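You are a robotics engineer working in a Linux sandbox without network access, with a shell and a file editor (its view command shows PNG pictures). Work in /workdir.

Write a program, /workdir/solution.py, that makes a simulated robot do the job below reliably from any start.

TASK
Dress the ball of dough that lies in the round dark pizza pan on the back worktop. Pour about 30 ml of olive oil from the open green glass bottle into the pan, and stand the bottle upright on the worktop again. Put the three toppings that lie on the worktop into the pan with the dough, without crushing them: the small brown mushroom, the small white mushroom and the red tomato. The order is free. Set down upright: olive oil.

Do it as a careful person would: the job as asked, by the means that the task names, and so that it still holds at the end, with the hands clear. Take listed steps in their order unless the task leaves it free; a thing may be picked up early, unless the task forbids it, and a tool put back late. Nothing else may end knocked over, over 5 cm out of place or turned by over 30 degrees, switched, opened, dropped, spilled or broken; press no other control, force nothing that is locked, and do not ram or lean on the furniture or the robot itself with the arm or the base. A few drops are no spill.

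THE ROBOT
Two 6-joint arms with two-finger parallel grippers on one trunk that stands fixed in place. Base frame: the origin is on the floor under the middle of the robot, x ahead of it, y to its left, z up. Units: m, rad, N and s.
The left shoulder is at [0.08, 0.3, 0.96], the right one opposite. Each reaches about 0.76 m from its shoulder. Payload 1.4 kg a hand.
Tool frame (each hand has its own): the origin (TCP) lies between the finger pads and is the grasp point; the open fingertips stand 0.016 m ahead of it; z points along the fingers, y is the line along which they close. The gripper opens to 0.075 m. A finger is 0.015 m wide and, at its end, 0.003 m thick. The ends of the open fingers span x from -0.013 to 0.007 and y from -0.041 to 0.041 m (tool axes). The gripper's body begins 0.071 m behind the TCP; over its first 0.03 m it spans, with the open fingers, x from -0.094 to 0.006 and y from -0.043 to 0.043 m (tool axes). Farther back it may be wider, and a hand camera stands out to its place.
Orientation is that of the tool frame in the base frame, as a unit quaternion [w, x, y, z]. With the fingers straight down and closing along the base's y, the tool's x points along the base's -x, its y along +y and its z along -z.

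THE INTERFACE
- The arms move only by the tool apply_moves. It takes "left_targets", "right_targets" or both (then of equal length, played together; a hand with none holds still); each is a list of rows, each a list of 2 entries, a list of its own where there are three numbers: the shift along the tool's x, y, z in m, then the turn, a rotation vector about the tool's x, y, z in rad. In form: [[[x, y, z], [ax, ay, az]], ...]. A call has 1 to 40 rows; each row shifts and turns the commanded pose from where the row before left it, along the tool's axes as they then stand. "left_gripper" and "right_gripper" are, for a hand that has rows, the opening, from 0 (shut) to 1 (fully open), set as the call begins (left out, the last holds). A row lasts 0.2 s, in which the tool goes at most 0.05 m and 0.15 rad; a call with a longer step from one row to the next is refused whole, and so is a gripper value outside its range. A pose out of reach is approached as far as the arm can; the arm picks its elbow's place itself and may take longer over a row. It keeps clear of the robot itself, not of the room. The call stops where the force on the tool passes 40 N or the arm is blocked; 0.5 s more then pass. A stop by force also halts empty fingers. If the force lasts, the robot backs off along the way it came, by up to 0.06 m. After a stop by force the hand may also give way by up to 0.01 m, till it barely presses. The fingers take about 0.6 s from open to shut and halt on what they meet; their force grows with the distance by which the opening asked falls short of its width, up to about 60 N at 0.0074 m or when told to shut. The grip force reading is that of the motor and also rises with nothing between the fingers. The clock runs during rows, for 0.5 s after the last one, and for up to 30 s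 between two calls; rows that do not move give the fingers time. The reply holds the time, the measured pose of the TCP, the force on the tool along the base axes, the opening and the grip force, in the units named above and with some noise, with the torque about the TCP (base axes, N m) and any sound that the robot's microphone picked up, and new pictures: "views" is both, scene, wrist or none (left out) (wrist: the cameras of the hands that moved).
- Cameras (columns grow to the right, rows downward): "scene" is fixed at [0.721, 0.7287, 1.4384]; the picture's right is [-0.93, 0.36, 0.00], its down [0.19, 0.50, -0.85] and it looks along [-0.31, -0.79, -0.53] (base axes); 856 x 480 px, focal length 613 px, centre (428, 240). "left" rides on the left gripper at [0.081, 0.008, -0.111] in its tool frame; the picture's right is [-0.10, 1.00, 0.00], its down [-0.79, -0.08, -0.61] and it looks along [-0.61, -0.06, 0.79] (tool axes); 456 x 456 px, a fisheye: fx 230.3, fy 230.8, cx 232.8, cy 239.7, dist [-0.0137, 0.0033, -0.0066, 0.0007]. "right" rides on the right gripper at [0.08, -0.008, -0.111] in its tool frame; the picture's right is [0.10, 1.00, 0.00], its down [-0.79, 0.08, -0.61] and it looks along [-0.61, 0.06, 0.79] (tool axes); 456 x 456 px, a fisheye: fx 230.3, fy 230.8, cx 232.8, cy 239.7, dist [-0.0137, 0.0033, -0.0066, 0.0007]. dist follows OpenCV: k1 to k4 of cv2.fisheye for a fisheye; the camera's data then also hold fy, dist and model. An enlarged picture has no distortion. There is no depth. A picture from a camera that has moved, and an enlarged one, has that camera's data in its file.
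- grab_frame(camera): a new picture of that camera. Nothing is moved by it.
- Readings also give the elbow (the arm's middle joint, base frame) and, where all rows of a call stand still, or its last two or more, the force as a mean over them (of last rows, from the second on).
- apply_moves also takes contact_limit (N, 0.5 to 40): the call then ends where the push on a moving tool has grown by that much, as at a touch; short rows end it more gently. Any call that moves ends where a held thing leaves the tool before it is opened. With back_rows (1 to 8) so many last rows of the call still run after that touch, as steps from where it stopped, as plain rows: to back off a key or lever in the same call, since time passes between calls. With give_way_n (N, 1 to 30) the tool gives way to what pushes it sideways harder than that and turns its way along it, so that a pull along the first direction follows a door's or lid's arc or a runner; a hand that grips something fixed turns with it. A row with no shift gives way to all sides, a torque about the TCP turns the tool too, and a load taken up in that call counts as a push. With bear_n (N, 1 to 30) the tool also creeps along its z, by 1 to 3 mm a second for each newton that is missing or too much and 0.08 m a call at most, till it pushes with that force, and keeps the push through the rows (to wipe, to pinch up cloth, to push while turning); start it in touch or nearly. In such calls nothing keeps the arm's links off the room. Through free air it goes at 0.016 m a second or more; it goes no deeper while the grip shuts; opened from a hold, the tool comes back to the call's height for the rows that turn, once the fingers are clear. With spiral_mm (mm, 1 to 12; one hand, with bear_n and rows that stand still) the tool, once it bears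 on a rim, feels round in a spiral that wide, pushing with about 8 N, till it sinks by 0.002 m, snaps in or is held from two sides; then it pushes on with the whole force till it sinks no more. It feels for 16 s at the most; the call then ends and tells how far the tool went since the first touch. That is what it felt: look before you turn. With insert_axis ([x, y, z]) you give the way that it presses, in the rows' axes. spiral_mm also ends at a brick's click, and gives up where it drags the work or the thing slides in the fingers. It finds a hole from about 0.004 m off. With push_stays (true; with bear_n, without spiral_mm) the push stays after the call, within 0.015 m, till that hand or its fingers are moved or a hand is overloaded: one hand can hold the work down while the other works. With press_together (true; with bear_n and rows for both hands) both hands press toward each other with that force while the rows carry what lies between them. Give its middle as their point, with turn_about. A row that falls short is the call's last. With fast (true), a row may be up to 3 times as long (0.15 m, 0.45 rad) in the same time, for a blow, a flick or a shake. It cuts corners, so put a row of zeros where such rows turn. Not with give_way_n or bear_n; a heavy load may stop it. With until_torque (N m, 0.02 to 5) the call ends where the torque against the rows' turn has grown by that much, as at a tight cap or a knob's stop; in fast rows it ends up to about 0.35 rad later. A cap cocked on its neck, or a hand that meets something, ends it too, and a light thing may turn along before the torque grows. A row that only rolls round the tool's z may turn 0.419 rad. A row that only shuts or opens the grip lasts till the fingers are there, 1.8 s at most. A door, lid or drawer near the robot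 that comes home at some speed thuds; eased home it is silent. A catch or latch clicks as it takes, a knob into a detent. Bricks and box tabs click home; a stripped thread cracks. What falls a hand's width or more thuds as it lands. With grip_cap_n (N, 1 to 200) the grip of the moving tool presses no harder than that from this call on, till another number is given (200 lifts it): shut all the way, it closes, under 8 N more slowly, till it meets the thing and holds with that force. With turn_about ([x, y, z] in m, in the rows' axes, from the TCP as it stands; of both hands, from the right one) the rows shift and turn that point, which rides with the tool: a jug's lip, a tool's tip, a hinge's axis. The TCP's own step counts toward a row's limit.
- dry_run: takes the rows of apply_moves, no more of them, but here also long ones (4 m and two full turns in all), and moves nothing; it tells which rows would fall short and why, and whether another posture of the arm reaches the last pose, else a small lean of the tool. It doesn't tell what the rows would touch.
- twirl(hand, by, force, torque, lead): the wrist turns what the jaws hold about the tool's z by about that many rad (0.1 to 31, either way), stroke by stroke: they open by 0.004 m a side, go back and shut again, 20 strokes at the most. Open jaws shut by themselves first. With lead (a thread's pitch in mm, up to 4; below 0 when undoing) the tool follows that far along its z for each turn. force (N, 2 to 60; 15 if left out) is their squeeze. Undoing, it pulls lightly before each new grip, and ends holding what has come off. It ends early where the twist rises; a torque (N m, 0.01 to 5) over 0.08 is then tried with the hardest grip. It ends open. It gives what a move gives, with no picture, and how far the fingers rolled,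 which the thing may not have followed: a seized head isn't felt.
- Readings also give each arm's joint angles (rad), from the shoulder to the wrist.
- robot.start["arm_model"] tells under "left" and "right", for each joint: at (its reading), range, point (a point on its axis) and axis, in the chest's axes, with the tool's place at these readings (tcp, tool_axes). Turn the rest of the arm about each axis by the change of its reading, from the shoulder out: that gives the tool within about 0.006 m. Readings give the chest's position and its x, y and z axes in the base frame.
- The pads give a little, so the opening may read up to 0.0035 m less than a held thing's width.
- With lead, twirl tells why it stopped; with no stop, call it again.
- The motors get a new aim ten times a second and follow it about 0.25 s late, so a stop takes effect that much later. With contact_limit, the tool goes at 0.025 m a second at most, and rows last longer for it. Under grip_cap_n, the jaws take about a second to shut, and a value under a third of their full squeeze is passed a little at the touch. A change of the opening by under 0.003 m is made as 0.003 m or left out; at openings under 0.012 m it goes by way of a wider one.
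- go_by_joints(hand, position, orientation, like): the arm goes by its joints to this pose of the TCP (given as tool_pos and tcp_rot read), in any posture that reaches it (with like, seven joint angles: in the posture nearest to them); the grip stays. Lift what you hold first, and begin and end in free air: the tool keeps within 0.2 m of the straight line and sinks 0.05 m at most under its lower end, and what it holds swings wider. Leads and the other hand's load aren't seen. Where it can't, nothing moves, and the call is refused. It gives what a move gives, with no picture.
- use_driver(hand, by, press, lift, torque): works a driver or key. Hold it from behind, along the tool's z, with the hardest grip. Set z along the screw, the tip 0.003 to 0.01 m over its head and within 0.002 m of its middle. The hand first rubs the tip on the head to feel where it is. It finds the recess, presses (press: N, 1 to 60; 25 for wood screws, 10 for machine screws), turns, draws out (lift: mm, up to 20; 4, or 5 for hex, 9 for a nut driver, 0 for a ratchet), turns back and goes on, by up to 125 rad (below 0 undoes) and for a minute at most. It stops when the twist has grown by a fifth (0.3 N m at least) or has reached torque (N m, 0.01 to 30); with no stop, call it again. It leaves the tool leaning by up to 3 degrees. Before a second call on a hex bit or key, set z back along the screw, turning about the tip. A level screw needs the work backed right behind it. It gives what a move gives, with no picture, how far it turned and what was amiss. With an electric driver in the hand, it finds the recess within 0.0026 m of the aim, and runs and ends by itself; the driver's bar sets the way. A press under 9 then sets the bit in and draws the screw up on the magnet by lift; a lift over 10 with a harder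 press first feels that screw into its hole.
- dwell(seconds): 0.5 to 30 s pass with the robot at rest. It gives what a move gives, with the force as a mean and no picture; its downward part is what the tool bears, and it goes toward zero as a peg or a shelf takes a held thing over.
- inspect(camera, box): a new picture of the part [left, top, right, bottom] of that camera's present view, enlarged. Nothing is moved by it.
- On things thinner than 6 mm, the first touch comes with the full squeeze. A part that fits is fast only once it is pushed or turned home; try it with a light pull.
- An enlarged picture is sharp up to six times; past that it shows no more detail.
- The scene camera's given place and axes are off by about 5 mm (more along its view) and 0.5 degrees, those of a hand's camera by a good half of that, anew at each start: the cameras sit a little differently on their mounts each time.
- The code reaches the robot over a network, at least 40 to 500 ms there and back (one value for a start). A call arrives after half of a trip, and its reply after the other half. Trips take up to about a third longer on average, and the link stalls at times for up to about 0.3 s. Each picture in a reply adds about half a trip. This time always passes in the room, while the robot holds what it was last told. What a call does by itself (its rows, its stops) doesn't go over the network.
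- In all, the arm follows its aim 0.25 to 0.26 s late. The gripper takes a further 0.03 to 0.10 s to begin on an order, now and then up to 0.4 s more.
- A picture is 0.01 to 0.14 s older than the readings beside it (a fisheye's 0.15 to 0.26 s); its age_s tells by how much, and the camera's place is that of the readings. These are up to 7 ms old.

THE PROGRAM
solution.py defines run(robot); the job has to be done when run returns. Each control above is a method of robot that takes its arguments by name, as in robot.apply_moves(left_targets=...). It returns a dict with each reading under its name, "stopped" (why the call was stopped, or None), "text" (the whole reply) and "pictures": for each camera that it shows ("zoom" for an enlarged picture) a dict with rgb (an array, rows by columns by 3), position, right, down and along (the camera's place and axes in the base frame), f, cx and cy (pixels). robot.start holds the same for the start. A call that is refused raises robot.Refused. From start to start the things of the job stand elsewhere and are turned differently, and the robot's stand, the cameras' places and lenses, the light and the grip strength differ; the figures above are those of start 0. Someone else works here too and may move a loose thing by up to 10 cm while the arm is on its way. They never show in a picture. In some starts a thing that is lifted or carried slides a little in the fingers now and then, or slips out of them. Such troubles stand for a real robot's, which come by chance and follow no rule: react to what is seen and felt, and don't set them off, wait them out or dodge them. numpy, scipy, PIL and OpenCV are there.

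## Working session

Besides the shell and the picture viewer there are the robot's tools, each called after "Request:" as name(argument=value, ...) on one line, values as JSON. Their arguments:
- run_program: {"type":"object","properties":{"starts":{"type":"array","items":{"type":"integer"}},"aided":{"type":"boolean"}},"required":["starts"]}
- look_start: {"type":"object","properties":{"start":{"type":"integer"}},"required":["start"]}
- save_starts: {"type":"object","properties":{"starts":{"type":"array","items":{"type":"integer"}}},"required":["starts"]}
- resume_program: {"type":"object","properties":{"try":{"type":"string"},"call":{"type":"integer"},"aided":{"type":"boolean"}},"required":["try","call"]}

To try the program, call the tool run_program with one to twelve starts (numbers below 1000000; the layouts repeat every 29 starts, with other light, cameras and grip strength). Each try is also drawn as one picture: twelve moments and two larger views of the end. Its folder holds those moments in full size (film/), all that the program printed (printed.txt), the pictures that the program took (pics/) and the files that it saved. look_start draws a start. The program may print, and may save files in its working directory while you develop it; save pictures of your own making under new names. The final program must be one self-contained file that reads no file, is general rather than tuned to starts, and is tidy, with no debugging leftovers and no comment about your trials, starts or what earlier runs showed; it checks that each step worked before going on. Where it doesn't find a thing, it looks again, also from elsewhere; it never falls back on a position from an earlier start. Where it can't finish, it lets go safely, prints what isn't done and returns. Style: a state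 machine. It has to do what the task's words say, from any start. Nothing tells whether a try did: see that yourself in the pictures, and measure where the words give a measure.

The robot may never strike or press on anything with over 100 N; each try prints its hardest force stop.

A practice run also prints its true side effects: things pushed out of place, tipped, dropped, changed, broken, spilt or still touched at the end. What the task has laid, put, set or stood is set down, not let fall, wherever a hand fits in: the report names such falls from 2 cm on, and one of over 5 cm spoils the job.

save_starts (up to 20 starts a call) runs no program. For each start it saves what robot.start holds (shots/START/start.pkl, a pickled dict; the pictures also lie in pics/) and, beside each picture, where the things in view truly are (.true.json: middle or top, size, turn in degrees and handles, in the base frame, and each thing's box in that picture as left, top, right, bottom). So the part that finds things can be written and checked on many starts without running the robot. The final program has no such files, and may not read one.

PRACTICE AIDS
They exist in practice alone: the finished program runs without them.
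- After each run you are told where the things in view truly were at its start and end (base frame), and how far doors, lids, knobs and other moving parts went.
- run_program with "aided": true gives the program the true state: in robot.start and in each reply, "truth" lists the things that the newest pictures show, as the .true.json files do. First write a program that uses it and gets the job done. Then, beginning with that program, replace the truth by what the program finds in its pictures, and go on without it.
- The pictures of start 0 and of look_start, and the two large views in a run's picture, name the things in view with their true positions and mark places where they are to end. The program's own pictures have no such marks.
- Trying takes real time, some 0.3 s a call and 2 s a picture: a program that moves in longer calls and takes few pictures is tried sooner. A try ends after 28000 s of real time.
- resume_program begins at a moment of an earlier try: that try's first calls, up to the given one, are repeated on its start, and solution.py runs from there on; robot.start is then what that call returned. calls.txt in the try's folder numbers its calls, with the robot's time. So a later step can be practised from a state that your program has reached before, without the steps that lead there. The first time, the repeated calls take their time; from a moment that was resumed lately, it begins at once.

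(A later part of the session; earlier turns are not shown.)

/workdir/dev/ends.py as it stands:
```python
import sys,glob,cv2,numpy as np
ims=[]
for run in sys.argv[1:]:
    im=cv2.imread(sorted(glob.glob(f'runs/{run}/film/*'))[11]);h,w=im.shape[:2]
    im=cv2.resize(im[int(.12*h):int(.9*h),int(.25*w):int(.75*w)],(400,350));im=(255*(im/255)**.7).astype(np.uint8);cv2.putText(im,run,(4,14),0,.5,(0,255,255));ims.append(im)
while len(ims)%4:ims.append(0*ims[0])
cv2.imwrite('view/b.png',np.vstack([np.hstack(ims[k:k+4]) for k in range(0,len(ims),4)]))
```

Request:
run_program(starts=[1001,1002,1003,1004,1005,1006,1007,1008,1009,1010,1011,1012])

```text
start 1001: the program ran to its end; ended at 340 s after 256 calls; force stops 0; side effects: none; picture: runs/035_start1001/film.png
truly, at the start (base frame, m): olive oil bottle middle [0.4, 0.281, 0.919], turned -84.0 degrees; pizza pan middle [0.52, 0.05, 0.831], turned -90.0 degrees; back counter worktop top [0.598, -0.255, 0.82], turned -90.0 degrees; mushroom middle [0.396, 0.394, 0.842], turned 167.0 degrees; mushroom middle [0.434, -0.245, 0.842], turned 122.0 degrees; tomato middle [0.651, -0.267, 0.846], turned -63.0 degrees; pepper mill middle [0.623, 0.291, 0.871], turned -90.0 degrees; pepper mill head middle [0.623, 0.291, 0.943], turned to 0.0 degrees (shut 0.0, open 360.0); lid middle [0.55, 0.45, 0.828], turned -90.0 degrees; caper jar middle [0.707, 0.44, 0.886], turned -140.0 degrees; dough ball middle [0.52, 0.05, 0.844]; lid middle [0.707, 0.44, 0.949], turned -140.0 degrees; top left back counter drawer middle [0.538, 0.534, 0.709], slid to 0.0 (shut 0.0, open 0.455); mixer bowl middle [0.53, 0.667, 0.936], turned -90.0 degrees; stand mixer middle [0.6, 0.685, 0.932], turned -90.0 degrees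; middle back counter cupboard door middle [0.347, -0.353, 0.47], turned to 0.0 degrees (shut 0.0, open 94.0)
truly, at the end (base frame, m): olive oil bottle middle [0.4, 0.282, 0.919], turned -84.0 degrees; pizza pan middle [0.52, 0.05, 0.831], turned -90.0 degrees; back counter worktop top [0.598, -0.255, 0.82], turned -90.0 degrees; mushroom middle [0.473, 0.137, 0.846], turned 79.0 degrees; mushroom middle [0.471, -0.041, 0.846], turned 147.0 degrees; tomato middle [0.418, 0.048, 0.85], turned -41.0 degrees; pepper mill head middle [0.623, 0.291, 0.943], turned to 0.0 degrees (shut 0.0, open 360.0); pepper mill middle [0.623, 0.291, 0.871], turned -90.0 degrees; lid middle [0.55, 0.45, 0.828], turned -90.0 degrees; dough ball middle [0.52, 0.05, 0.844]
truly, parts that move: pepper mill head turns from 0 (shut) to 360 (open) degrees: 0 at the start, 0 to 0 on the way, 0 at the end; top left back counter drawer slides from 0 (shut) to 455 (open) mm: 0 at the start, 0 to 0 on the way, 0 at the end; middle back counter cupboard door turns from 0 (shut) to 94 (open) degrees: 0 at the start, 0 to 0 on the way, 0 at the end; stand mixer beater turns from 0 (shut) to 180 (open) degrees: 0 at the start, 0 to 0 on the way, 0 at the end; second left back counter drawer slides from 0 (shut) to 455 (open) mm: 0 at the start, 0 to 0 on the way, 0 at the end; left back counter cupboard door turns from 0 (shut) to 94 (open) degrees: 0 at the start, 0 to 0 on the way, 0 at the end
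Done, with about 30 ml of oil.

start 1002: the program ran to its end; ended at 297 s after 256 calls; force stops 0; side effects: none; picture: runs/035_start1002/film.png
truly, at the start (base frame, m): olive oil bottle middle [0.498, 0.332, 0.919], turned -142.0 degrees; pizza pan middle [0.57, 0.05, 0.831], turned -90.0 degrees; back counter worktop top [0.648, -0.255, 0.82], turned -90.0 degrees; mushroom middle [0.407, 0.3, 0.842], turned 139.0 degrees; mushroom middle [0.4, -0.186, 0.842], turned -14.0 degrees; tomato middle [0.554, -0.295, 0.846], turned -168.0 degrees; dough ball middle [0.57, 0.05, 0.844]; pepper mill middle [0.673, 0.291, 0.871], turned -90.0 degrees; pepper mill head middle [0.673, 0.291, 0.943], turned to 0.0 degrees (shut 0.0, open 360.0); top left back counter drawer middle [0.588, 0.534, 0.709], slid to 0.0 (shut 0.0, open 0.455); middle back counter cupboard door middle [0.397, -0.353, 0.47], turned to 0.0 degrees (shut 0.0, open 94.0)
truly, at the end (base frame, m): olive oil bottle middle [0.497, 0.333, 0.919], turned -141.0 degrees; pizza pan middle [0.57, 0.05, 0.831], turned -90.0 degrees; back counter worktop top [0.648, -0.255, 0.82], turned -90.0 degrees; mushroom middle [0.519, 0.137, 0.846], turned 104.0 degrees; mushroom middle [0.528, -0.044, 0.846], turned -2.0 degrees; tomato middle [0.473, 0.041, 0.85], turned -146.0 degrees; pepper mill head middle [0.673, 0.291, 0.943], turned to 0.0 degrees (shut 0.0, open 360.0)
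truly, parts that move: pepper mill head turns from 0 (shut) to 360 (open) degrees: 0 at the start, 0 to 0 on the way, 0 at the end; top left back counter drawer slides from 0 (shut) to 455 (open) mm: 0 at the start, 0 to 0 on the way, 0 at the end; middle back counter cupboard door turns from 0 (shut) to 94 (open) degrees: 0 at the start, 0 to 0 on the way, 0 at the end; stand mixer beater turns from 0 (shut) to 180 (open) degrees: 0 at the start, 0 to 0 on the way, 0 at the end; stand mixer speed dial turns from 0 (shut) to 120 (open) degrees: 0 at the start, 0 to 0 on the way, 0 at the end; stand mixer head turns from 0 (shut) to 50 (open) degrees: -0 at the start, -0 to -0 on the way, -0 at the end; left back counter cupboard door turns from 0 (shut) to 94 (open) degrees: 0 at the start, 0 to 0 on the way, 0 at the end; second left back counter drawer slides from 0 (shut) to 455 (open) mm: 0 at the start, 0 to 0 on the way, 0 at the end
Done, with about 29 ml of oil.

start 1003: the program ran to its end; ended at 327 s after 270 calls; force stops 0; side effects: none; picture: runs/035_start1003/film.png
truly, at the start (base frame, m): olive oil bottle middle [0.54, 0.228, 0.919], turned 56.0 degrees; pizza pan middle [0.57, -0.05, 0.831], turned -90.0 degrees; back counter worktop top [0.648, -0.355, 0.82], turned -90.0 degrees; mushroom middle [0.397, 0.222, 0.842], turned -27.0 degrees; mushroom middle [0.429, -0.333, 0.842], turned -34.0 degrees; tomato middle [0.592, -0.3, 0.846], turned -56.0 degrees; top left back counter drawer middle [0.588, 0.434, 0.709], slid to 0.0 (shut 0.0, open 0.455); pepper mill middle [0.673, 0.191, 0.871], turned -90.0 degrees; pepper mill head middle [0.673, 0.191, 0.943], turned to 0.0 degrees (shut 0.0, open 360.0); dough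 ball middle [0.57, -0.05, 0.844]; mixer bowl middle [0.58, 0.567, 0.936], turned -90.0 degrees; stand mixer beater middle [0.58, 0.585, 0.951], turned to 0.0 degrees (shut 0.0, open 180.0); caper jar middle [0.757, 0.34, 0.886], turned -140.0 degrees; lid middle [0.757, 0.34, 0.949], turned -140.0 degrees; second left back counter drawer middle [0.588, 0.434, 0.581], slid to 0.0 (shut 0.0, open 0.455); stand mixer middle [0.65, 0.585, 0.932], turned -90.0 degrees
truly, at the end (base frame, m): olive oil bottle middle [0.54, 0.22, 0.919], turned 56.0 degrees; pizza pan middle [0.57, -0.05, 0.831], turned -90.0 degrees; back counter worktop top [0.648, -0.355, 0.82], turned -90.0 degrees; mushroom middle [0.525, 0.037, 0.846], turned -43.0 degrees; mushroom middle [0.521, -0.135, 0.846], turned -10.0 degrees; tomato middle [0.468, -0.048, 0.85], turned -25.0 degrees; pepper mill head middle [0.673, 0.191, 0.943], turned to 0.0 degrees (shut 0.0, open 360.0); lid middle [0.6, 0.35, 0.828], turned -90.0 degrees; stand mixer beater middle [0.58, 0.585, 0.951], turned to 0.0 degrees (shut 0.0, open 180.0)
truly, parts that move: top left back counter drawer slides from 0 (shut) to 455 (open) mm: 0 at the start, 0 to 0 on the way, 0 at the end; pepper mill head turns from 0 (shut) to 360 (open) degrees: 0 at the start, 0 to 0 on the way, 0 at the end; stand mixer beater turns from 0 (shut) to 180 (open) degrees: 0 at the start, 0 to 0 on the way, 0 at the end; second left back counter drawer slides from 0 (shut) to 455 (open) mm: 0 at the start, 0 to 0 on the way, 0 at the end; middle back counter cupboard door turns from 0 (shut) to 94 (open) degrees: 0 at the start, 0 to 0 on the way, 0 at the end; stand mixer speed dial turns from 0 (shut) to 120 (open) degrees: 0 at the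 start, 0 to 0 on the way, 0 at the end; stand mixer head turns from 0 (shut) to 50 (open) degrees: -0 at the start, -0 to -0 on the way, -0 at the end; left back counter cupboard door turns from 0 (shut) to 94 (open) degrees: 0 at the start, 0 to 0 on the way, 0 at the end
Done, with about 29 ml of oil.

start 1004: the program ran to its end; ended at 351 s after 244 calls; force stops 0; side effects: none; picture: runs/035_start1004/film.png
truly, at the start (base frame, m): olive oil bottle middle [0.652, 0.316, 0.919], turned 89.0 degrees; pizza pan middle [0.57, 0.0, 0.831], turned -90.0 degrees; back counter worktop top [0.648, -0.305, 0.82], turned -90.0 degrees; mushroom middle [0.507, 0.233, 0.842], turned -74.0 degrees; mushroom middle [0.447, -0.244, 0.842], turned -173.0 degrees; tomato middle [0.603, -0.278, 0.846], turned 153.0 degrees; lid middle [0.6, 0.4, 0.828], turned -90.0 degrees; pepper mill middle [0.673, 0.241, 0.871], turned -90.0 degrees; pepper mill head middle [0.673, 0.241, 0.943], turned to 0.0 degrees (shut 0.0, open 360.0); top left back counter drawer middle [0.588, 0.484, 0.709], slid to 0.0 (shut 0.0, open 0.455); dough ball middle [0.57, 0.0, 0.844]; caper jar middle [0.757, 0.39, 0.886], turned -140.0 degrees; lid middle [0.757, 0.39, 0.949], turned -140.0 degrees; mixer bowl middle [0.58, 0.617, 0.936], turned -90.0 degrees; second left back counter drawer middle [0.588, 0.484, 0.581], slid to 0.0 (shut 0.0, open 0.455); middle back counter cupboard door middle [0.397, -0.403, 0.47], turned to 0.0 degrees (shut 0.0, open 94.0)
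truly, at the end (base frame, m): olive oil bottle middle [0.649, 0.317, 0.919], turned 84.0 degrees; pizza pan middle [0.57, 0.0, 0.831], turned -90.0 degrees; back counter worktop top [0.648, -0.305, 0.82], turned -90.0 degrees; mushroom middle [0.546, 0.093, 0.846], turned -108.0 degrees; mushroom middle [0.503, -0.076, 0.846], turned -152.0 degrees; tomato middle [0.474, 0.02, 0.85], turned 168.0 degrees; pepper mill head middle [0.673, 0.241, 0.943], turned to 0.0 degrees (shut 0.0, open 360.0); lid middle [0.6, 0.4, 0.828], turned -90.0 degrees
truly, parts that move: pepper mill head turns from 0 (shut) to 360 (open) degrees: 0 at the start, 0 to 0 on the way, 0 at the end; top left back counter drawer slides from 0 (shut) to 455 (open) mm: 0 at the start, 0 to 0 on the way, 0 at the end; second left back counter drawer slides from 0 (shut) to 455 (open) mm: 0 at the start, 0 to 0 on the way, 0 at the end; middle back counter cupboard door turns from 0 (shut) to 94 (open) degrees: 0 at the start, 0 to 0 on the way, 0 at the end; stand mixer speed dial turns from 0 (shut) to 120 (open) degrees: 0 at the start, 0 to 0 on the way, 0 at the end; stand mixer beater turns from 0 (shut) to 180 (open) degrees: 0 at the start, 0 to 0 on the way, 0 at the end; stand mixer head turns from 0 (shut) to 50 (open) degrees: -0 at the start, -0 to -0 on the way, -0 at the end; left back counter cupboard door turns from 0 (shut) to 94 (open) degrees: 0 at the start, 0 to 0 on the way, 0 at the end
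Done, with about 31 ml of oil.

start 1005: the program ran to its end; ended at 331 s after 252 calls; force stops 0; side effects: none; picture: runs/035_start1005/film.png
truly, at the start (base frame, m): olive oil bottle middle [0.539, 0.25, 0.919], turned -74.0 degrees; pizza pan middle [0.57, 0.0, 0.831], turned -90.0 degrees; back counter worktop top [0.648, -0.305, 0.82], turned -90.0 degrees; mushroom middle [0.4, 0.22, 0.842], turned -152.0 degrees; mushroom middle [0.426, -0.27, 0.842], turned 96.0 degrees; tomato middle [0.625, -0.325, 0.846], turned -100.0 degrees; lid middle [0.6, 0.4, 0.828], turned -90.0 degrees; pepper mill middle [0.673, 0.241, 0.871], turned -90.0 degrees; pepper mill head middle [0.673, 0.241, 0.943], turned to 0.0 degrees (shut 0.0, open 360.0); top left back counter drawer middle [0.588, 0.484, 0.709], slid to 0.0 (shut 0.0, open 0.455); dough ball middle [0.57, 0.0, 0.844]; caper jar middle [0.757, 0.39, 0.886], turned -140.0 degrees; lid middle [0.757, 0.39, 0.949], turned -140.0 degrees; mixer bowl middle [0.58, 0.617, 0.936], turned -90.0 degrees; stand mixer beater middle [0.58, 0.635, 0.951], turned to 0.0 degrees (shut 0.0, open 180.0); second left back counter drawer middle [0.588, 0.484, 0.581], slid to 0.0 (shut 0.0, open 0.455)
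truly, at the end (base frame, m): olive oil bottle middle [0.539, 0.25, 0.919], turned -75.0 degrees; pizza pan middle [0.57, 0.0, 0.831], turned -90.0 degrees; back counter worktop top [0.648, -0.305, 0.82], turned -90.0 degrees; mushroom middle [0.522, 0.085, 0.846], turned -163.0 degrees; mushroom middle [0.54, -0.103, 0.844], turned 108.0 degrees; tomato middle [0.477, -0.028, 0.85], turned -63.0 degrees; pepper mill head middle [0.673, 0.241, 0.943], turned to 0.0 degrees (shut 0.0, open 360.0); lid middle [0.6, 0.4, 0.828], turned -90.0 degrees
truly, parts that move: pepper mill head turns from 0 (shut) to 360 (open) degrees: 0 at the start, 0 to 0 on the way, 0 at the end; top left back counter drawer slides from 0 (shut) to 455 (open) mm: 0 at the start, 0 to 0 on the way, 0 at the end; stand mixer beater turns from 0 (shut) to 180 (open) degrees: 0 at the start, 0 to 0 on the way, 0 at the end; second left back counter drawer slides from 0 (shut) to 455 (open) mm: 0 at the start, 0 to 0 on the way, 0 at the end; middle back counter cupboard door turns from 0 (shut) to 94 (open) degrees: 0 at the start, 0 to 0 on the way, 0 at the end; stand mixer speed dial turns from 0 (shut) to 120 (open) degrees: 0 at the start, 0 to 0 on the way, 0 at the end; stand mixer head turns from 0 (shut) to 50 (open) degrees: -0 at the start, -0 to -0 on the way, -0 at the end; left back counter cupboard door turns from 0 (shut) to 94 (open) degrees: 0 at the start, 0 to 0 on the way, 0 at the end
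Done, with about 29 ml of oil.

start 1006: the program ran to its end; ended at 315 s after 251 calls; force stops 0; side effects: none; picture: runs/035_start1006/film.png
truly, at the start (base frame, m): olive oil bottle middle [0.598, 0.347, 0.919], turned 100.0 degrees; pizza pan middle [0.62, 0.05, 0.831], turned -90.0 degrees; back counter worktop top [0.698, -0.255, 0.82], turned -90.0 degrees; mushroom middle [0.483, 0.356, 0.842], turned -131.0 degrees; mushroom middle [0.439, -0.248, 0.842], turned -146.0 degrees; tomato middle [0.651, -0.253, 0.846], turned 75.0 degrees; mixer bowl middle [0.63, 0.667, 0.936], turned -90.0 degrees; stand mixer beater middle [0.63, 0.685, 0.951], turned to 0.0 degrees (shut 0.0, open 180.0); lid middle [0.65, 0.45, 0.828], turned -90.0 degrees; top left back counter drawer middle [0.638, 0.534, 0.709], slid to 0.0 (shut 0.0, open 0.455); dough ball middle [0.62, 0.05, 0.844]; middle back counter cupboard door middle [0.447, -0.353, 0.47], turned to 0.0 degrees (shut 0.0, open 94.0); second left back counter drawer middle [0.638, 0.534, 0.581], slid to 0.0 (shut 0.0, open 0.455)
truly, at the end (base frame, m): olive oil bottle middle [0.602, 0.346, 0.919], turned 100.0 degrees; pizza pan middle [0.62, 0.05, 0.831], turned -90.0 degrees; back counter worktop top [0.698, -0.255, 0.82], turned -90.0 degrees; mushroom middle [0.573, 0.136, 0.846], turned -156.0 degrees; mushroom middle [0.572, -0.042, 0.846], turned -131.0 degrees; tomato middle [0.52, 0.043, 0.85], turned 81.0 degrees
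truly, parts that move: stand mixer beater turns from 0 (shut) to 180 (open) degrees: 0 at the start, 0 to 0 on the way, 0 at the end; top left back counter drawer slides from 0 (shut) to 455 (open) mm: 0 at the start, 0 to 0 on the way, 0 at the end; middle back counter cupboard door turns from 0 (shut) to 94 (open) degrees: 0 at the start, 0 to 0 on the way, 0 at the end; second left back counter drawer slides from 0 (shut) to 455 (open) mm: 0 at the start, 0 to 0 on the way, 0 at the end; pepper mill head turns from 0 (shut) to 360 (open) degrees: 0 at the start, 0 to 0 on the way, 0 at the end; stand mixer speed dial turns from 0 (shut) to 120 (open) degrees: 0 at the start, 0 to 0 on the way, 0 at the end; stand mixer head turns from 0 (shut) to 50 (open) degrees: -0 at the start, -0 to -0 on the way, -0 at the end; left back counter cupboard door turns from 0 (shut) to 94 (open) degrees: 0 at the start, 0 to 0 on the way, 0 at the end
Done, with about 30 ml of oil.

start 1007: the program ran to its end; ended at 363 s after 245 calls; force stops 0; side effects: none; picture: runs/035_start1007/film.png
truly, at the start (base frame, m): olive oil bottle middle [0.464, 0.22, 0.919], turned 24.0 degrees; pizza pan middle [0.57, 0.0, 0.831], turned -90.0 degrees; back counter worktop top [0.648, -0.305, 0.82], turned -90.0 degrees; mushroom middle [0.458, 0.325, 0.842], turned -77.0 degrees; mushroom middle [0.402, -0.244, 0.842], turned -133.0 degrees; tomato middle [0.604, -0.289, 0.846], turned -84.0 degrees; lid middle [0.6, 0.4, 0.828], turned -90.0 degrees; dough ball middle [0.57, 0.0, 0.844]; pepper mill middle [0.673, 0.241, 0.871], turned -90.0 degrees; pepper mill head middle [0.673, 0.241, 0.943], turned to 0.0 degrees (shut 0.0, open 360.0); top left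 back counter drawer middle [0.588, 0.484, 0.709], slid to 0.0 (shut 0.0, open 0.455); middle back counter cupboard door middle [0.397, -0.403, 0.47], turned to 0.0 degrees (shut 0.0, open 94.0); mixer bowl middle [0.58, 0.617, 0.936], turned -90.0 degrees; stand mixer beater middle [0.58, 0.635, 0.951], turned to 0.0 degrees (shut 0.0, open 180.0)
truly, at the end (base frame, m): olive oil bottle middle [0.466, 0.22, 0.919], turned 24.0 degrees; pizza pan middle [0.57, 0.0, 0.831], turned -90.0 degrees; back counter worktop top [0.648, -0.305, 0.82], turned -90.0 degrees; mushroom middle [0.522, 0.084, 0.846], turned -46.0 degrees; mushroom middle [0.522, -0.088, 0.846], turned -118.0 degrees; tomato middle [0.471, -0.001, 0.85], turned -49.0 degrees; pepper mill head middle [0.673, 0.241, 0.943], turned to 0.0 degrees (shut 0.0, open 360.0); lid middle [0.6, 0.4, 0.828], turned -90.0 degrees
truly, parts that move: pepper mill head turns from 0 (shut) to 360 (open) degrees: 0 at the start, 0 to 0 on the way, 0 at the end; top left back counter drawer slides from 0 (shut) to 455 (open) mm: 0 at the start, 0 to 0 on the way, 0 at the end; middle back counter cupboard door turns from 0 (shut) to 94 (open) degrees: 0 at the start, 0 to 0 on the way, 0 at the end; stand mixer beater turns from 0 (shut) to 180 (open) degrees: 0 at the start, 0 to 0 on the way, 0 at the end; second left back counter drawer slides from 0 (shut) to 455 (open) mm: 0 at the start, 0 to 0 on the way, 0 at the end; left back counter cupboard door turns from 0 (shut) to 94 (open) degrees: 0 at the start, 0 to 0 on the way, 0 at the end; stand mixer head turns from 0 (shut) to 50 (open) degrees: -0 at the start, -0 to -0 on the way, -0 at the end
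Done, with about 31 ml of oil.

start 1008: the program ran to its end; ended at 375 s after 240 calls; force stops 0; side effects: none; picture: runs/035_start1008/film.png
truly, at the start (base frame, m): olive oil bottle middle [0.462, 0.342, 0.919], turned 73.0 degrees; pizza pan middle [0.52, 0.0, 0.831], turned -90.0 degrees; back counter worktop top [0.598, -0.305, 0.82], turned -90.0 degrees; mushroom middle [0.421, 0.248, 0.842], turned 73.0 degrees; mushroom middle [0.395, -0.296, 0.842], turned 7.0 degrees; tomato middle [0.575, -0.302, 0.846], turned 128.0 degrees; mixer bowl middle [0.53, 0.617, 0.936], turned -90.0 degrees; stand mixer beater middle [0.53, 0.635, 0.951], turned to 0.0 degrees (shut 0.0, open 180.0); lid middle [0.55, 0.4, 0.828], turned -90.0 degrees; top left back counter drawer middle [0.538, 0.484, 0.709], slid to 0.0 (shut 0.0, open 0.455); stand mixer middle [0.6, 0.635, 0.932], turned -90.0 degrees; dough ball middle [0.52, 0.0, 0.844]; second left back counter drawer middle [0.538, 0.484, 0.581], slid to 0.0 (shut 0.0, open 0.455); stand mixer head middle [0.611, 0.635, 1.106], turned to -0.0 degrees (shut 0.0, open 50.0); caper jar middle [0.707, 0.39, 0.886], turned -140.0 degrees; lid middle [0.707, 0.39, 0.949], turned -140.0 degrees
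truly, at the end (base frame, m): olive oil bottle middle [0.465, 0.336, 0.919], turned 79.0 degrees; pizza pan middle [0.52, 0.0, 0.831], turned -90.0 degrees; back counter worktop top [0.598, -0.305, 0.82], turned -90.0 degrees; mushroom middle [0.475, 0.09, 0.846], turned -7.0 degrees; mushroom middle [0.464, -0.079, 0.846], turned 37.0 degrees; tomato middle [0.416, 0.007, 0.85], turned 148.0 degrees; pepper mill head middle [0.623, 0.241, 0.943], turned to 0.0 degrees (shut 0.0, open 360.0); lid middle [0.55, 0.4, 0.828], turned -90.0 degrees; pepper mill middle [0.623, 0.241, 0.871], turned -90.0 degrees
truly, parts that move: stand mixer beater turns from 0 (shut) to 180 (open) degrees: 0 at the start, 0 to 0 on the way, 0 at the end; top left back counter drawer slides from 0 (shut) to 455 (open) mm: 0 at the start, 0 to 0 on the way, 0 at the end; second left back counter drawer slides from 0 (shut) to 455 (open) mm: 0 at the start, 0 to 0 on the way, 0 at the end; stand mixer head turns from 0 (shut) to 50 (open) degrees: -0 at the start, -0 to -0 on the way, -0 at the end; pepper mill head turns from 0 (shut) to 360 (open) degrees: 0 at the start, 0 to 0 on the way, 0 at the end; middle back counter cupboard door turns from 0 (shut) to 94 (open) degrees: 0 at the start, 0 to 0 on the way, 0 at the end; stand mixer speed dial turns from 0 (shut) to 120 (open) degrees: 0 at the start, 0 to 0 on the way, 0 at the end; left back counter cupboard door turns from 0 (shut) to 94 (open) degrees: 0 at the start, 0 to 0 on the way, 0 at the end
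Done, with about 29 ml of oil.

start 1009: the program ran to its end; ended at 323 s after 260 calls; force stops 0; side effects: none; picture: runs/035_start1009/film.png
truly, at the start (base frame, m): olive oil bottle middle [0.532, 0.287, 0.919], turned 154.0 degrees; pizza pan middle [0.52, 0.0, 0.831], turned -90.0 degrees; back counter worktop top [0.598, -0.305, 0.82], turned -90.0 degrees; mushroom middle [0.403, 0.246, 0.842], turned 137.0 degrees; mushroom middle [0.437, -0.344, 0.842], turned -33.0 degrees; tomato middle [0.582, -0.337, 0.846], turned 88.0 degrees; pepper mill middle [0.623, 0.241, 0.871], turned -90.0 degrees; pepper mill head middle [0.623, 0.241, 0.943], turned to 0.0 degrees (shut 0.0, open 360.0); dough ball middle [0.52, 0.0, 0.844]; top left back counter drawer middle [0.538, 0.484, 0.709], slid to 0.0 (shut 0.0, open 0.455); mixer bowl middle [0.53, 0.617, 0.936], turned -90.0 degrees; stand mixer beater middle [0.53, 0.635, 0.951], turned to 0.0 degrees (shut 0.0, open 180.0); caper jar middle [0.707, 0.39, 0.886], turned -140.0 degrees; lid middle [0.707, 0.39, 0.949], turned -140.0 degrees; second left back counter drawer middle [0.538, 0.484, 0.581], slid to 0.0 (shut 0.0, open 0.455); middle back counter cupboard door middle [0.347, -0.403, 0.47], turned to 0.0 degrees (shut 0.0, open 94.0)
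truly, at the end (base frame, m): olive oil bottle middle [0.532, 0.281, 0.919], turned 154.0 degrees; pizza pan middle [0.52, 0.0, 0.831], turned -90.0 degrees; back counter worktop top [0.598, -0.305, 0.82], turned -90.0 degrees; mushroom middle [0.469, 0.082, 0.846], turned 118.0 degrees; mushroom middle [0.473, -0.093, 0.846], turned 1.0 degrees; tomato middle [0.42, -0.003, 0.85], turned 113.0 degrees; pepper mill head middle [0.623, 0.241, 0.943], turned to 0.0 degrees (shut 0.0, open 360.0); lid middle [0.55, 0.4, 0.828], turned -90.0 degrees; pepper mill middle [0.623, 0.241, 0.871], turned -90.0 degrees
truly, parts that move: pepper mill head turns from 0 (shut) to 360 (open) degrees: 0 at the start, 0 to 0 on the way, 0 at the end; top left back counter drawer slides from 0 (shut) to 455 (open) mm: 0 at the start, 0 to 0 on the way, 0 at the end; stand mixer beater turns from 0 (shut) to 180 (open) degrees: 0 at the start, 0 to 0 on the way, 0 at the end; second left back counter drawer slides from 0 (shut) to 455 (open) mm: 0 at the start, 0 to 0 on the way, 0 at the end; middle back counter cupboard door turns from 0 (shut) to 94 (open) degrees: 0 at the start, 0 to 0 on the way, 0 at the end; stand mixer speed dial turns from 0 (shut) to 120 (open) degrees: 0 at the start, 0 to 0 on the way, 0 at the end; stand mixer head turns from 0 (shut) to 50 (open) degrees: -0 at the start, -0 to -0 on the way, -0 at the end; left back counter cupboard door turns from 0 (shut) to 94 (open) degrees: 0 at the start, 0 to 0 on the way, 0 at the end
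Done, with about 29 ml of oil.

start 1010: the program ran to its end; ended at 348 s after 285 calls; force stops 0; side effects: none; picture: runs/035_start1010/film.png
truly, at the start (base frame, m): olive oil bottle middle [0.572, 0.175, 0.919], turned 163.0 degrees; pizza pan middle [0.57, -0.05, 0.831], turned -90.0 degrees; back counter worktop top [0.648, -0.355, 0.82], turned -90.0 degrees; mushroom middle [0.437, 0.228, 0.842], turned 60.0 degrees; mushroom middle [0.421, -0.319, 0.842], turned 72.0 degrees; tomato middle [0.635, -0.28, 0.846], turned 169.0 degrees; lid middle [0.6, 0.35, 0.828], turned -90.0 degrees; top left back counter drawer middle [0.588, 0.434, 0.709], slid to 0.0 (shut 0.0, open 0.455); pepper mill middle [0.673, 0.191, 0.871], turned -90.0 degrees; pepper mill head middle [0.673, 0.191, 0.943], turned to 0.0 degrees (shut 0.0, open 360.0); dough ball middle [0.57, -0.05, 0.844]; mixer bowl middle [0.58, 0.567, 0.936], turned -90.0 degrees; stand mixer beater middle [0.58, 0.585, 0.951], turned to 0.0 degrees (shut 0.0, open 180.0); caper jar middle [0.757, 0.34, 0.886], turned -140.0 degrees; lid middle [0.757, 0.34, 0.949], turned -140.0 degrees; second left back counter drawer middle [0.588, 0.434, 0.581], slid to 0.0 (shut 0.0, open 0.455)
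truly, at the end (base frame, m): olive oil bottle middle [0.571, 0.155, 0.919], turned 140.0 degrees; pizza pan middle [0.57, -0.05, 0.831], turned -90.0 degrees; back counter worktop top [0.648, -0.355, 0.82], turned -90.0 degrees; mushroom middle [0.546, 0.048, 0.846], turned 44.0 degrees; mushroom middle [0.503, -0.126, 0.846], turned 96.0 degrees; tomato middle [0.475, -0.03, 0.85], turned -180.0 degrees; pepper mill head middle [0.673, 0.191, 0.943], turned to 0.0 degrees (shut 0.0, open 360.0); lid middle [0.6, 0.35, 0.828], turned -90.0 degrees
truly, parts that move: top left back counter drawer slides from 0 (shut) to 455 (open) mm: 0 at the start, 0 to 0 on the way, 0 at the end; pepper mill head turns from 0 (shut) to 360 (open) degrees: 0 at the start, 0 to 0 on the way, 0 at the end; stand mixer beater turns from 0 (shut) to 180 (open) degrees: 0 at the start, 0 to 0 on the way, 0 at the end; second left back counter drawer slides from 0 (shut) to 455 (open) mm: 0 at the start, 0 to 0 on the way, 0 at the end; middle back counter cupboard door turns from 0 (shut) to 94 (open) degrees: 0 at the start, 0 to 0 on the way, 0 at the end; stand mixer speed dial turns from 0 (shut) to 120 (open) degrees: 0 at the start, 0 to 0 on the way, 0 at the end; stand mixer head turns from 0 (shut) to 50 (open) degrees: -0 at the start, -0 to -0 on the way, -0 at the end; left back counter cupboard door turns from 0 (shut) to 94 (open) degrees: 0 at the start, 0 to 0 on the way, 0 at the end
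take_bottle: stopped in row 5 (left hand): the held thing left the tool; the commanded pose is now the measured one
Done, with about 29 ml of oil.

start 1011: the program ran to its end; ended at 325 s after 260 calls; force stops 0; side effects: none; picture: runs/035_start1011/film.png
truly, at the start (base frame, m): olive oil bottle middle [0.546, 0.355, 0.919], turned 88.0 degrees; pizza pan middle [0.62, 0.0, 0.831], turned -90.0 degrees; back counter worktop top [0.698, -0.305, 0.82], turned -90.0 degrees; mushroom middle [0.514, 0.265, 0.842], turned -162.0 degrees; mushroom middle [0.487, -0.344, 0.842], turned -54.0 degrees; tomato middle [0.762, -0.252, 0.846], turned -174.0 degrees; mixer bowl middle [0.63, 0.617, 0.936], turned -90.0 degrees; stand mixer beater middle [0.63, 0.635, 0.951], turned to 0.0 degrees (shut 0.0, open 180.0); lid middle [0.65, 0.4, 0.828], turned -90.0 degrees; top left back counter drawer middle [0.638, 0.484, 0.709], slid to 0.0 (shut 0.0, open 0.455); dough ball middle [0.62, 0.0, 0.844]; middle back counter cupboard door middle [0.447, -0.403, 0.47], turned to 0.0 degrees (shut 0.0, open 94.0); stand mixer middle [0.7, 0.635, 0.932], turned -90.0 degrees; second left back counter drawer middle [0.638, 0.484, 0.581], slid to 0.0 (shut 0.0, open 0.455); stand mixer head middle [0.711, 0.635, 1.106], turned to -0.0 degrees (shut 0.0, open 50.0)
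truly, at the end (base frame, m): olive oil bottle middle [0.545, 0.351, 0.919], turned 85.0 degrees; pizza pan middle [0.62, 0.0, 0.831], turned -90.0 degrees; back counter worktop top [0.698, -0.305, 0.82], turned -90.0 degrees; mushroom middle [0.57, 0.08, 0.846], turned 120.0 degrees; mushroom middle [0.577, -0.091, 0.846], turned -29.0 degrees; tomato middle [0.511, -0.001, 0.85], turned -163.0 degrees
truly, parts that move: stand mixer beater turns from 0 (shut) to 180 (open) degrees: 0 at the start, 0 to 0 on the way, 0 at the end; top left back counter drawer slides from 0 (shut) to 455 (open) mm: 0 at the start, 0 to 0 on the way, 0 at the end; middle back counter cupboard door turns from 0 (shut) to 94 (open) degrees: 0 at the start, 0 to 0 on the way, 0 at the end; second left back counter drawer slides from 0 (shut) to 455 (open) mm: 0 at the start, 0 to 0 on the way, 0 at the end; stand mixer head turns from 0 (shut) to 50 (open) degrees: -0 at the start, -0 to -0 on the way, -0 at the end; pepper mill head turns from 0 (shut) to 360 (open) degrees: 0 at the start, 0 to 0 on the way, 0 at the end; stand mixer speed dial turns from 0 (shut) to 120 (open) degrees: 0 at the start, 0 to 0 on the way, 0 at the end; left back counter cupboard door turns from 0 (shut) to 94 (open) degrees: 0 at the start, 0 to 0 on the way, 0 at the end
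Done, with about 29 ml of oil.

start 1012: the program ran to its end; ended at 395 s after 297 calls; force stops 0; side effects: none; picture: runs/035_start1012/film.png
truly, at the start (base frame, m): olive oil bottle middle [0.399, 0.255, 0.919], turned -55.0 degrees; pizza pan middle [0.52, -0.05, 0.831], turned -90.0 degrees; back counter worktop top [0.598, -0.355, 0.82], turned -90.0 degrees; mushroom middle [0.495, 0.222, 0.842], turned -37.0 degrees; mushroom middle [0.335, -0.269, 0.842], turned 34.0 degrees; tomato middle [0.505, -0.342, 0.846], turned 1.0 degrees; lid middle [0.55, 0.35, 0.828], turned -90.0 degrees; pepper mill middle [0.623, 0.191, 0.871], turned -90.0 degrees; pepper mill head middle [0.623, 0.191, 0.943], turned to 0.0 degrees (shut 0.0, open 360.0); caper jar middle [0.707, 0.34, 0.886], turned -140.0 degrees; lid middle [0.707, 0.34, 0.949], turned -140.0 degrees; top left back counter drawer middle [0.538, 0.434, 0.709], slid to 0.0 (shut 0.0, open 0.455); dough ball middle [0.52, -0.05, 0.844]; mixer bowl middle [0.53, 0.567, 0.936], turned -90.0 degrees; stand mixer middle [0.6, 0.585, 0.932], turned -90.0 degrees; second left back counter drawer middle [0.538, 0.434, 0.581], slid to 0.0 (shut 0.0, open 0.455)
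truly, at the end (base frame, m): olive oil bottle middle [0.385, 0.328, 0.919], turned -54.0 degrees; pizza pan middle [0.52, -0.05, 0.831], turned -90.0 degrees; back counter worktop top [0.598, -0.355, 0.82], turned -90.0 degrees; mushroom middle [0.469, 0.034, 0.846], turned -88.0 degrees; mushroom middle [0.48, -0.14, 0.846], turned 78.0 degrees; tomato middle [0.421, -0.053, 0.85], turned 44.0 degrees; pepper mill head middle [0.623, 0.191, 0.943], turned to 0.0 degrees (shut 0.0, open 360.0); lid middle [0.55, 0.35, 0.828], turned -90.0 degrees; stand mixer beater middle [0.53, 0.585, 0.951], turned to 0.0 degrees (shut 0.0, open 180.0); dough ball middle [0.52, -0.05, 0.844]; pepper mill middle [0.623, 0.191, 0.871], turned -90.0 degrees; mixer bowl middle [0.53, 0.567, 0.936], turned -90.0 degrees; stand mixer head middle [0.611, 0.585, 1.106], turned to -0.0 degrees (shut 0.0, open 50.0)
truly, parts that move: pepper mill head turns from 0 (shut) to 360 (open) degrees: 0 at the start, 0 to 0 on the way, 0 at the end; top left back counter drawer slides from 0 (shut) to 455 (open) mm: 0 at the start, 0 to 0 on the way, 0 at the end; second left back counter drawer slides from 0 (shut) to 455 (open) mm: 0 at the start, 0 to 0 on the way, 0 at the end; stand mixer head turns from 0 (shut) to 50 (open) degrees: -0 at the start, -0 to -0 on the way, -0 at the end; middle back counter cupboard door turns from 0 (shut) to 94 (open) degrees: 0 at the start, 0 to 0 on the way, 0 at the end; stand mixer beater turns from 0 (shut) to 180 (open) degrees: 0 at the start, 0 to 0 on the way, 0 at the end; stand mixer speed dial turns from 0 (shut) to 120 (open) degrees: 0 at the start, 0 to 0 on the way, 0 at the end; left back counter cupboard door turns from 0 (shut) to 94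 (open) degrees: 0 at the start, 0 to 0 on the way, 0 at the end
take_bottle: stopped in row 5 (left hand): the held thing left the tool; the commanded pose is now the measured one
Done, with about 30 ml of oil.
```

```bash
cd /workdir; R=$(cd runs; ls -d 035_*); for r in runs/035_*; do echo -n "${r:5} "; ls $r/pics/*.png | xargs -n1 basename | sed -E 's/[0-9]+_(.).*/\1/' | tr -d '\n' | sed -E 's/z+/ Z /'; echo; done; python dev/lev4.py $R; cp view/a.png view/c.png; python dev/lev3.py $R; python dev/ends.py $R
```

```text
035_start1001 lrslrslllllrlrr Z lllrrrrrlrrrrrrrlrrlllllrlllrs
035_start1002 lrslrslllllrlrr Z lllrrrrrlrrrrrrrlrrlllllrlllrs
035_start1003 lrslrslllllrlrr Z lllrrrrrlrrrrrrrlrrlllllrlllrs
035_start1004 lrslrslllllrlrr Z lllrrrrrlrrrrrrrlrrlllllrlllrs
035_start1005 lrslrslllllrlrr Z lllrrrrrlrrlrsrrrrrlrrlllllrlllrs
035_start1006 lrslrslllllrlrr Z lllrrrrrlrrrrrrrlrrlllllrlllrs
035_start1007 lrslrslllllrlrr Z lllrrrrrlrrrrrrrlrrlllllrlllrs
035_start1008 lrslrslllllrlrr Z lllrrrrrlrrrrrrrlrrlllllrlllrs
035_start1009 lrslrslllllrlrr Z lllrrrrrlrrrrrrrlrrlllllrlllrs
035_start1010 lrslrslllllrslllllrlrr Z lllrrrrrlrrrrrrrlrrlllllrlllrs
035_start1011 lrslrslllllrlrr Z lllrrrrrlrrrrrrrlrrlllllrlllrslrs
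035_start1012 lrslrslllllrslllllrlrr Z lllrrrrrlrrrrrrrlrrlllllrlllrs
```

View /workdir/view/c.png

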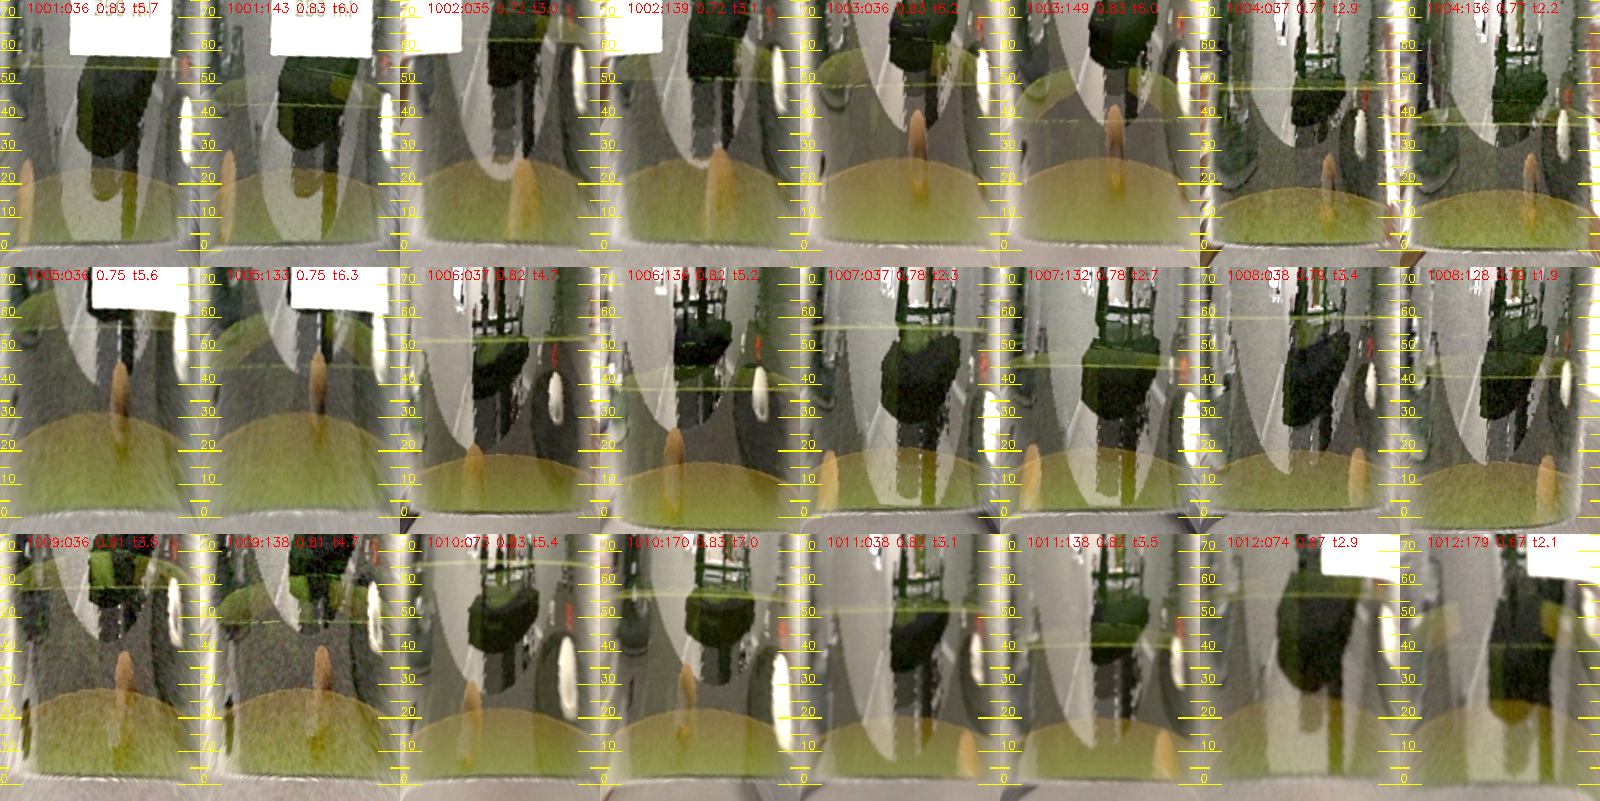

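View /workdir/view/a.png

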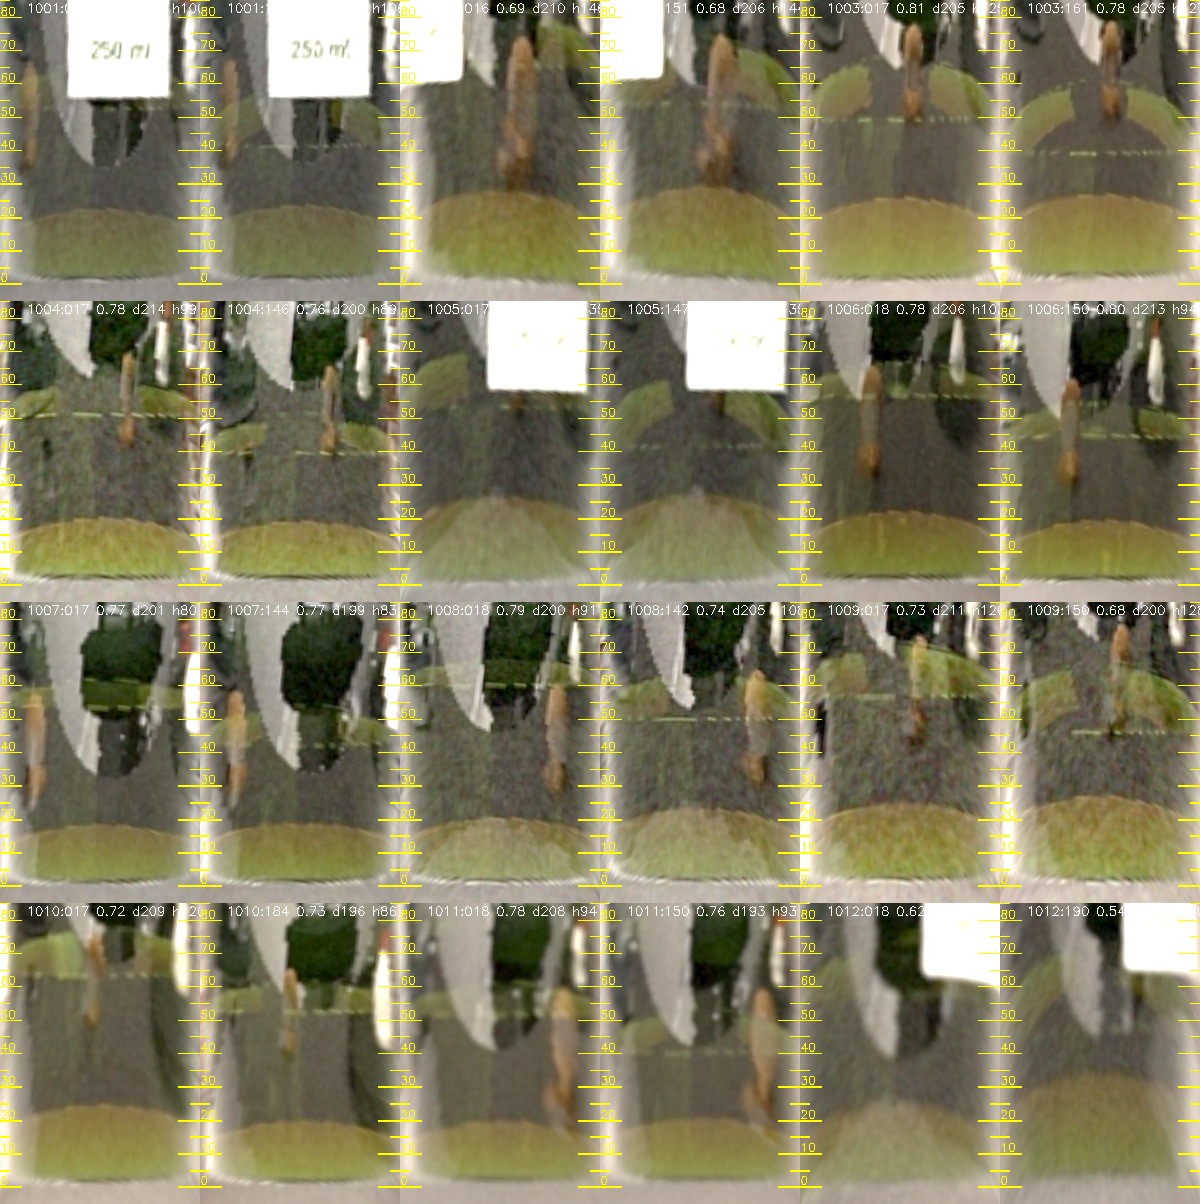

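View /workdir/view/b.png

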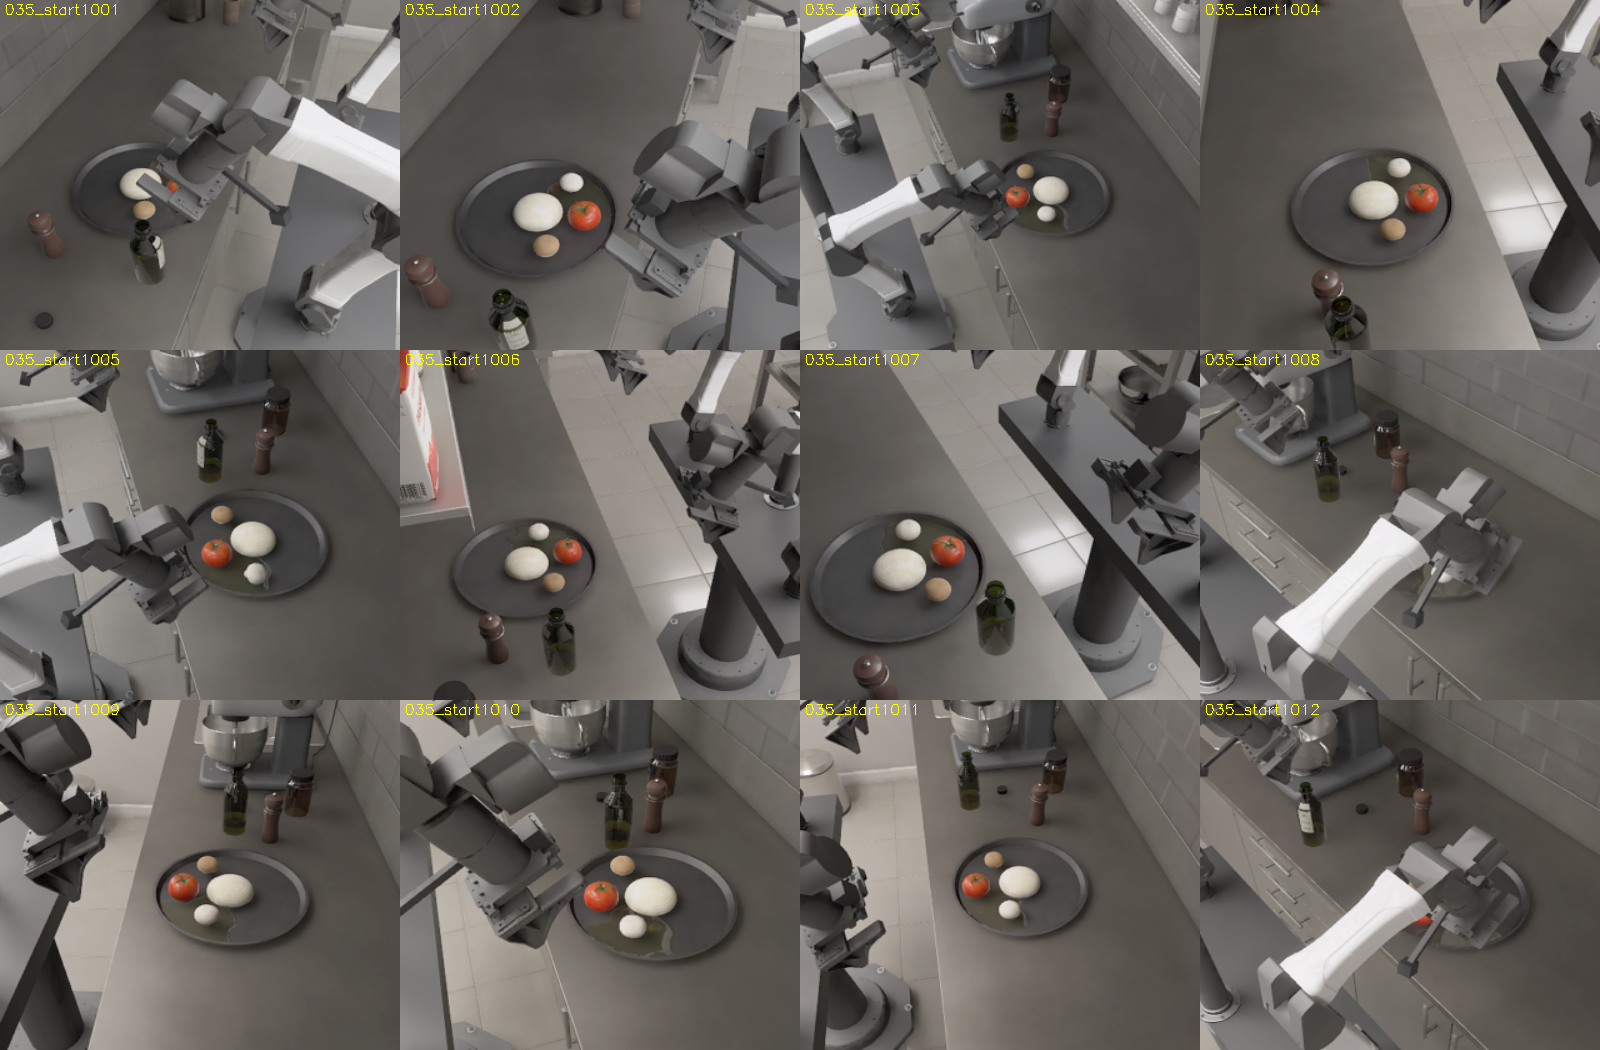

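```bash
cd /workdir; cmp solution.py runs/035_start1012/solution.py && cmp solution.py runs/034_start225/solution.py && echo identical; grep -n -i -E "open\(|pickle|truth|imwrite|imread|debug|start ?[0-9]|trial" solution.py; grep -n "print(" solution.py
```

```text
identical
1220:                print(f"{state.__name__}: {trouble}")
1604:        print("Not done: " + "; ".join(faults) if faults else f"Done, with about {self.oil:.0f} ml of oil.")
```

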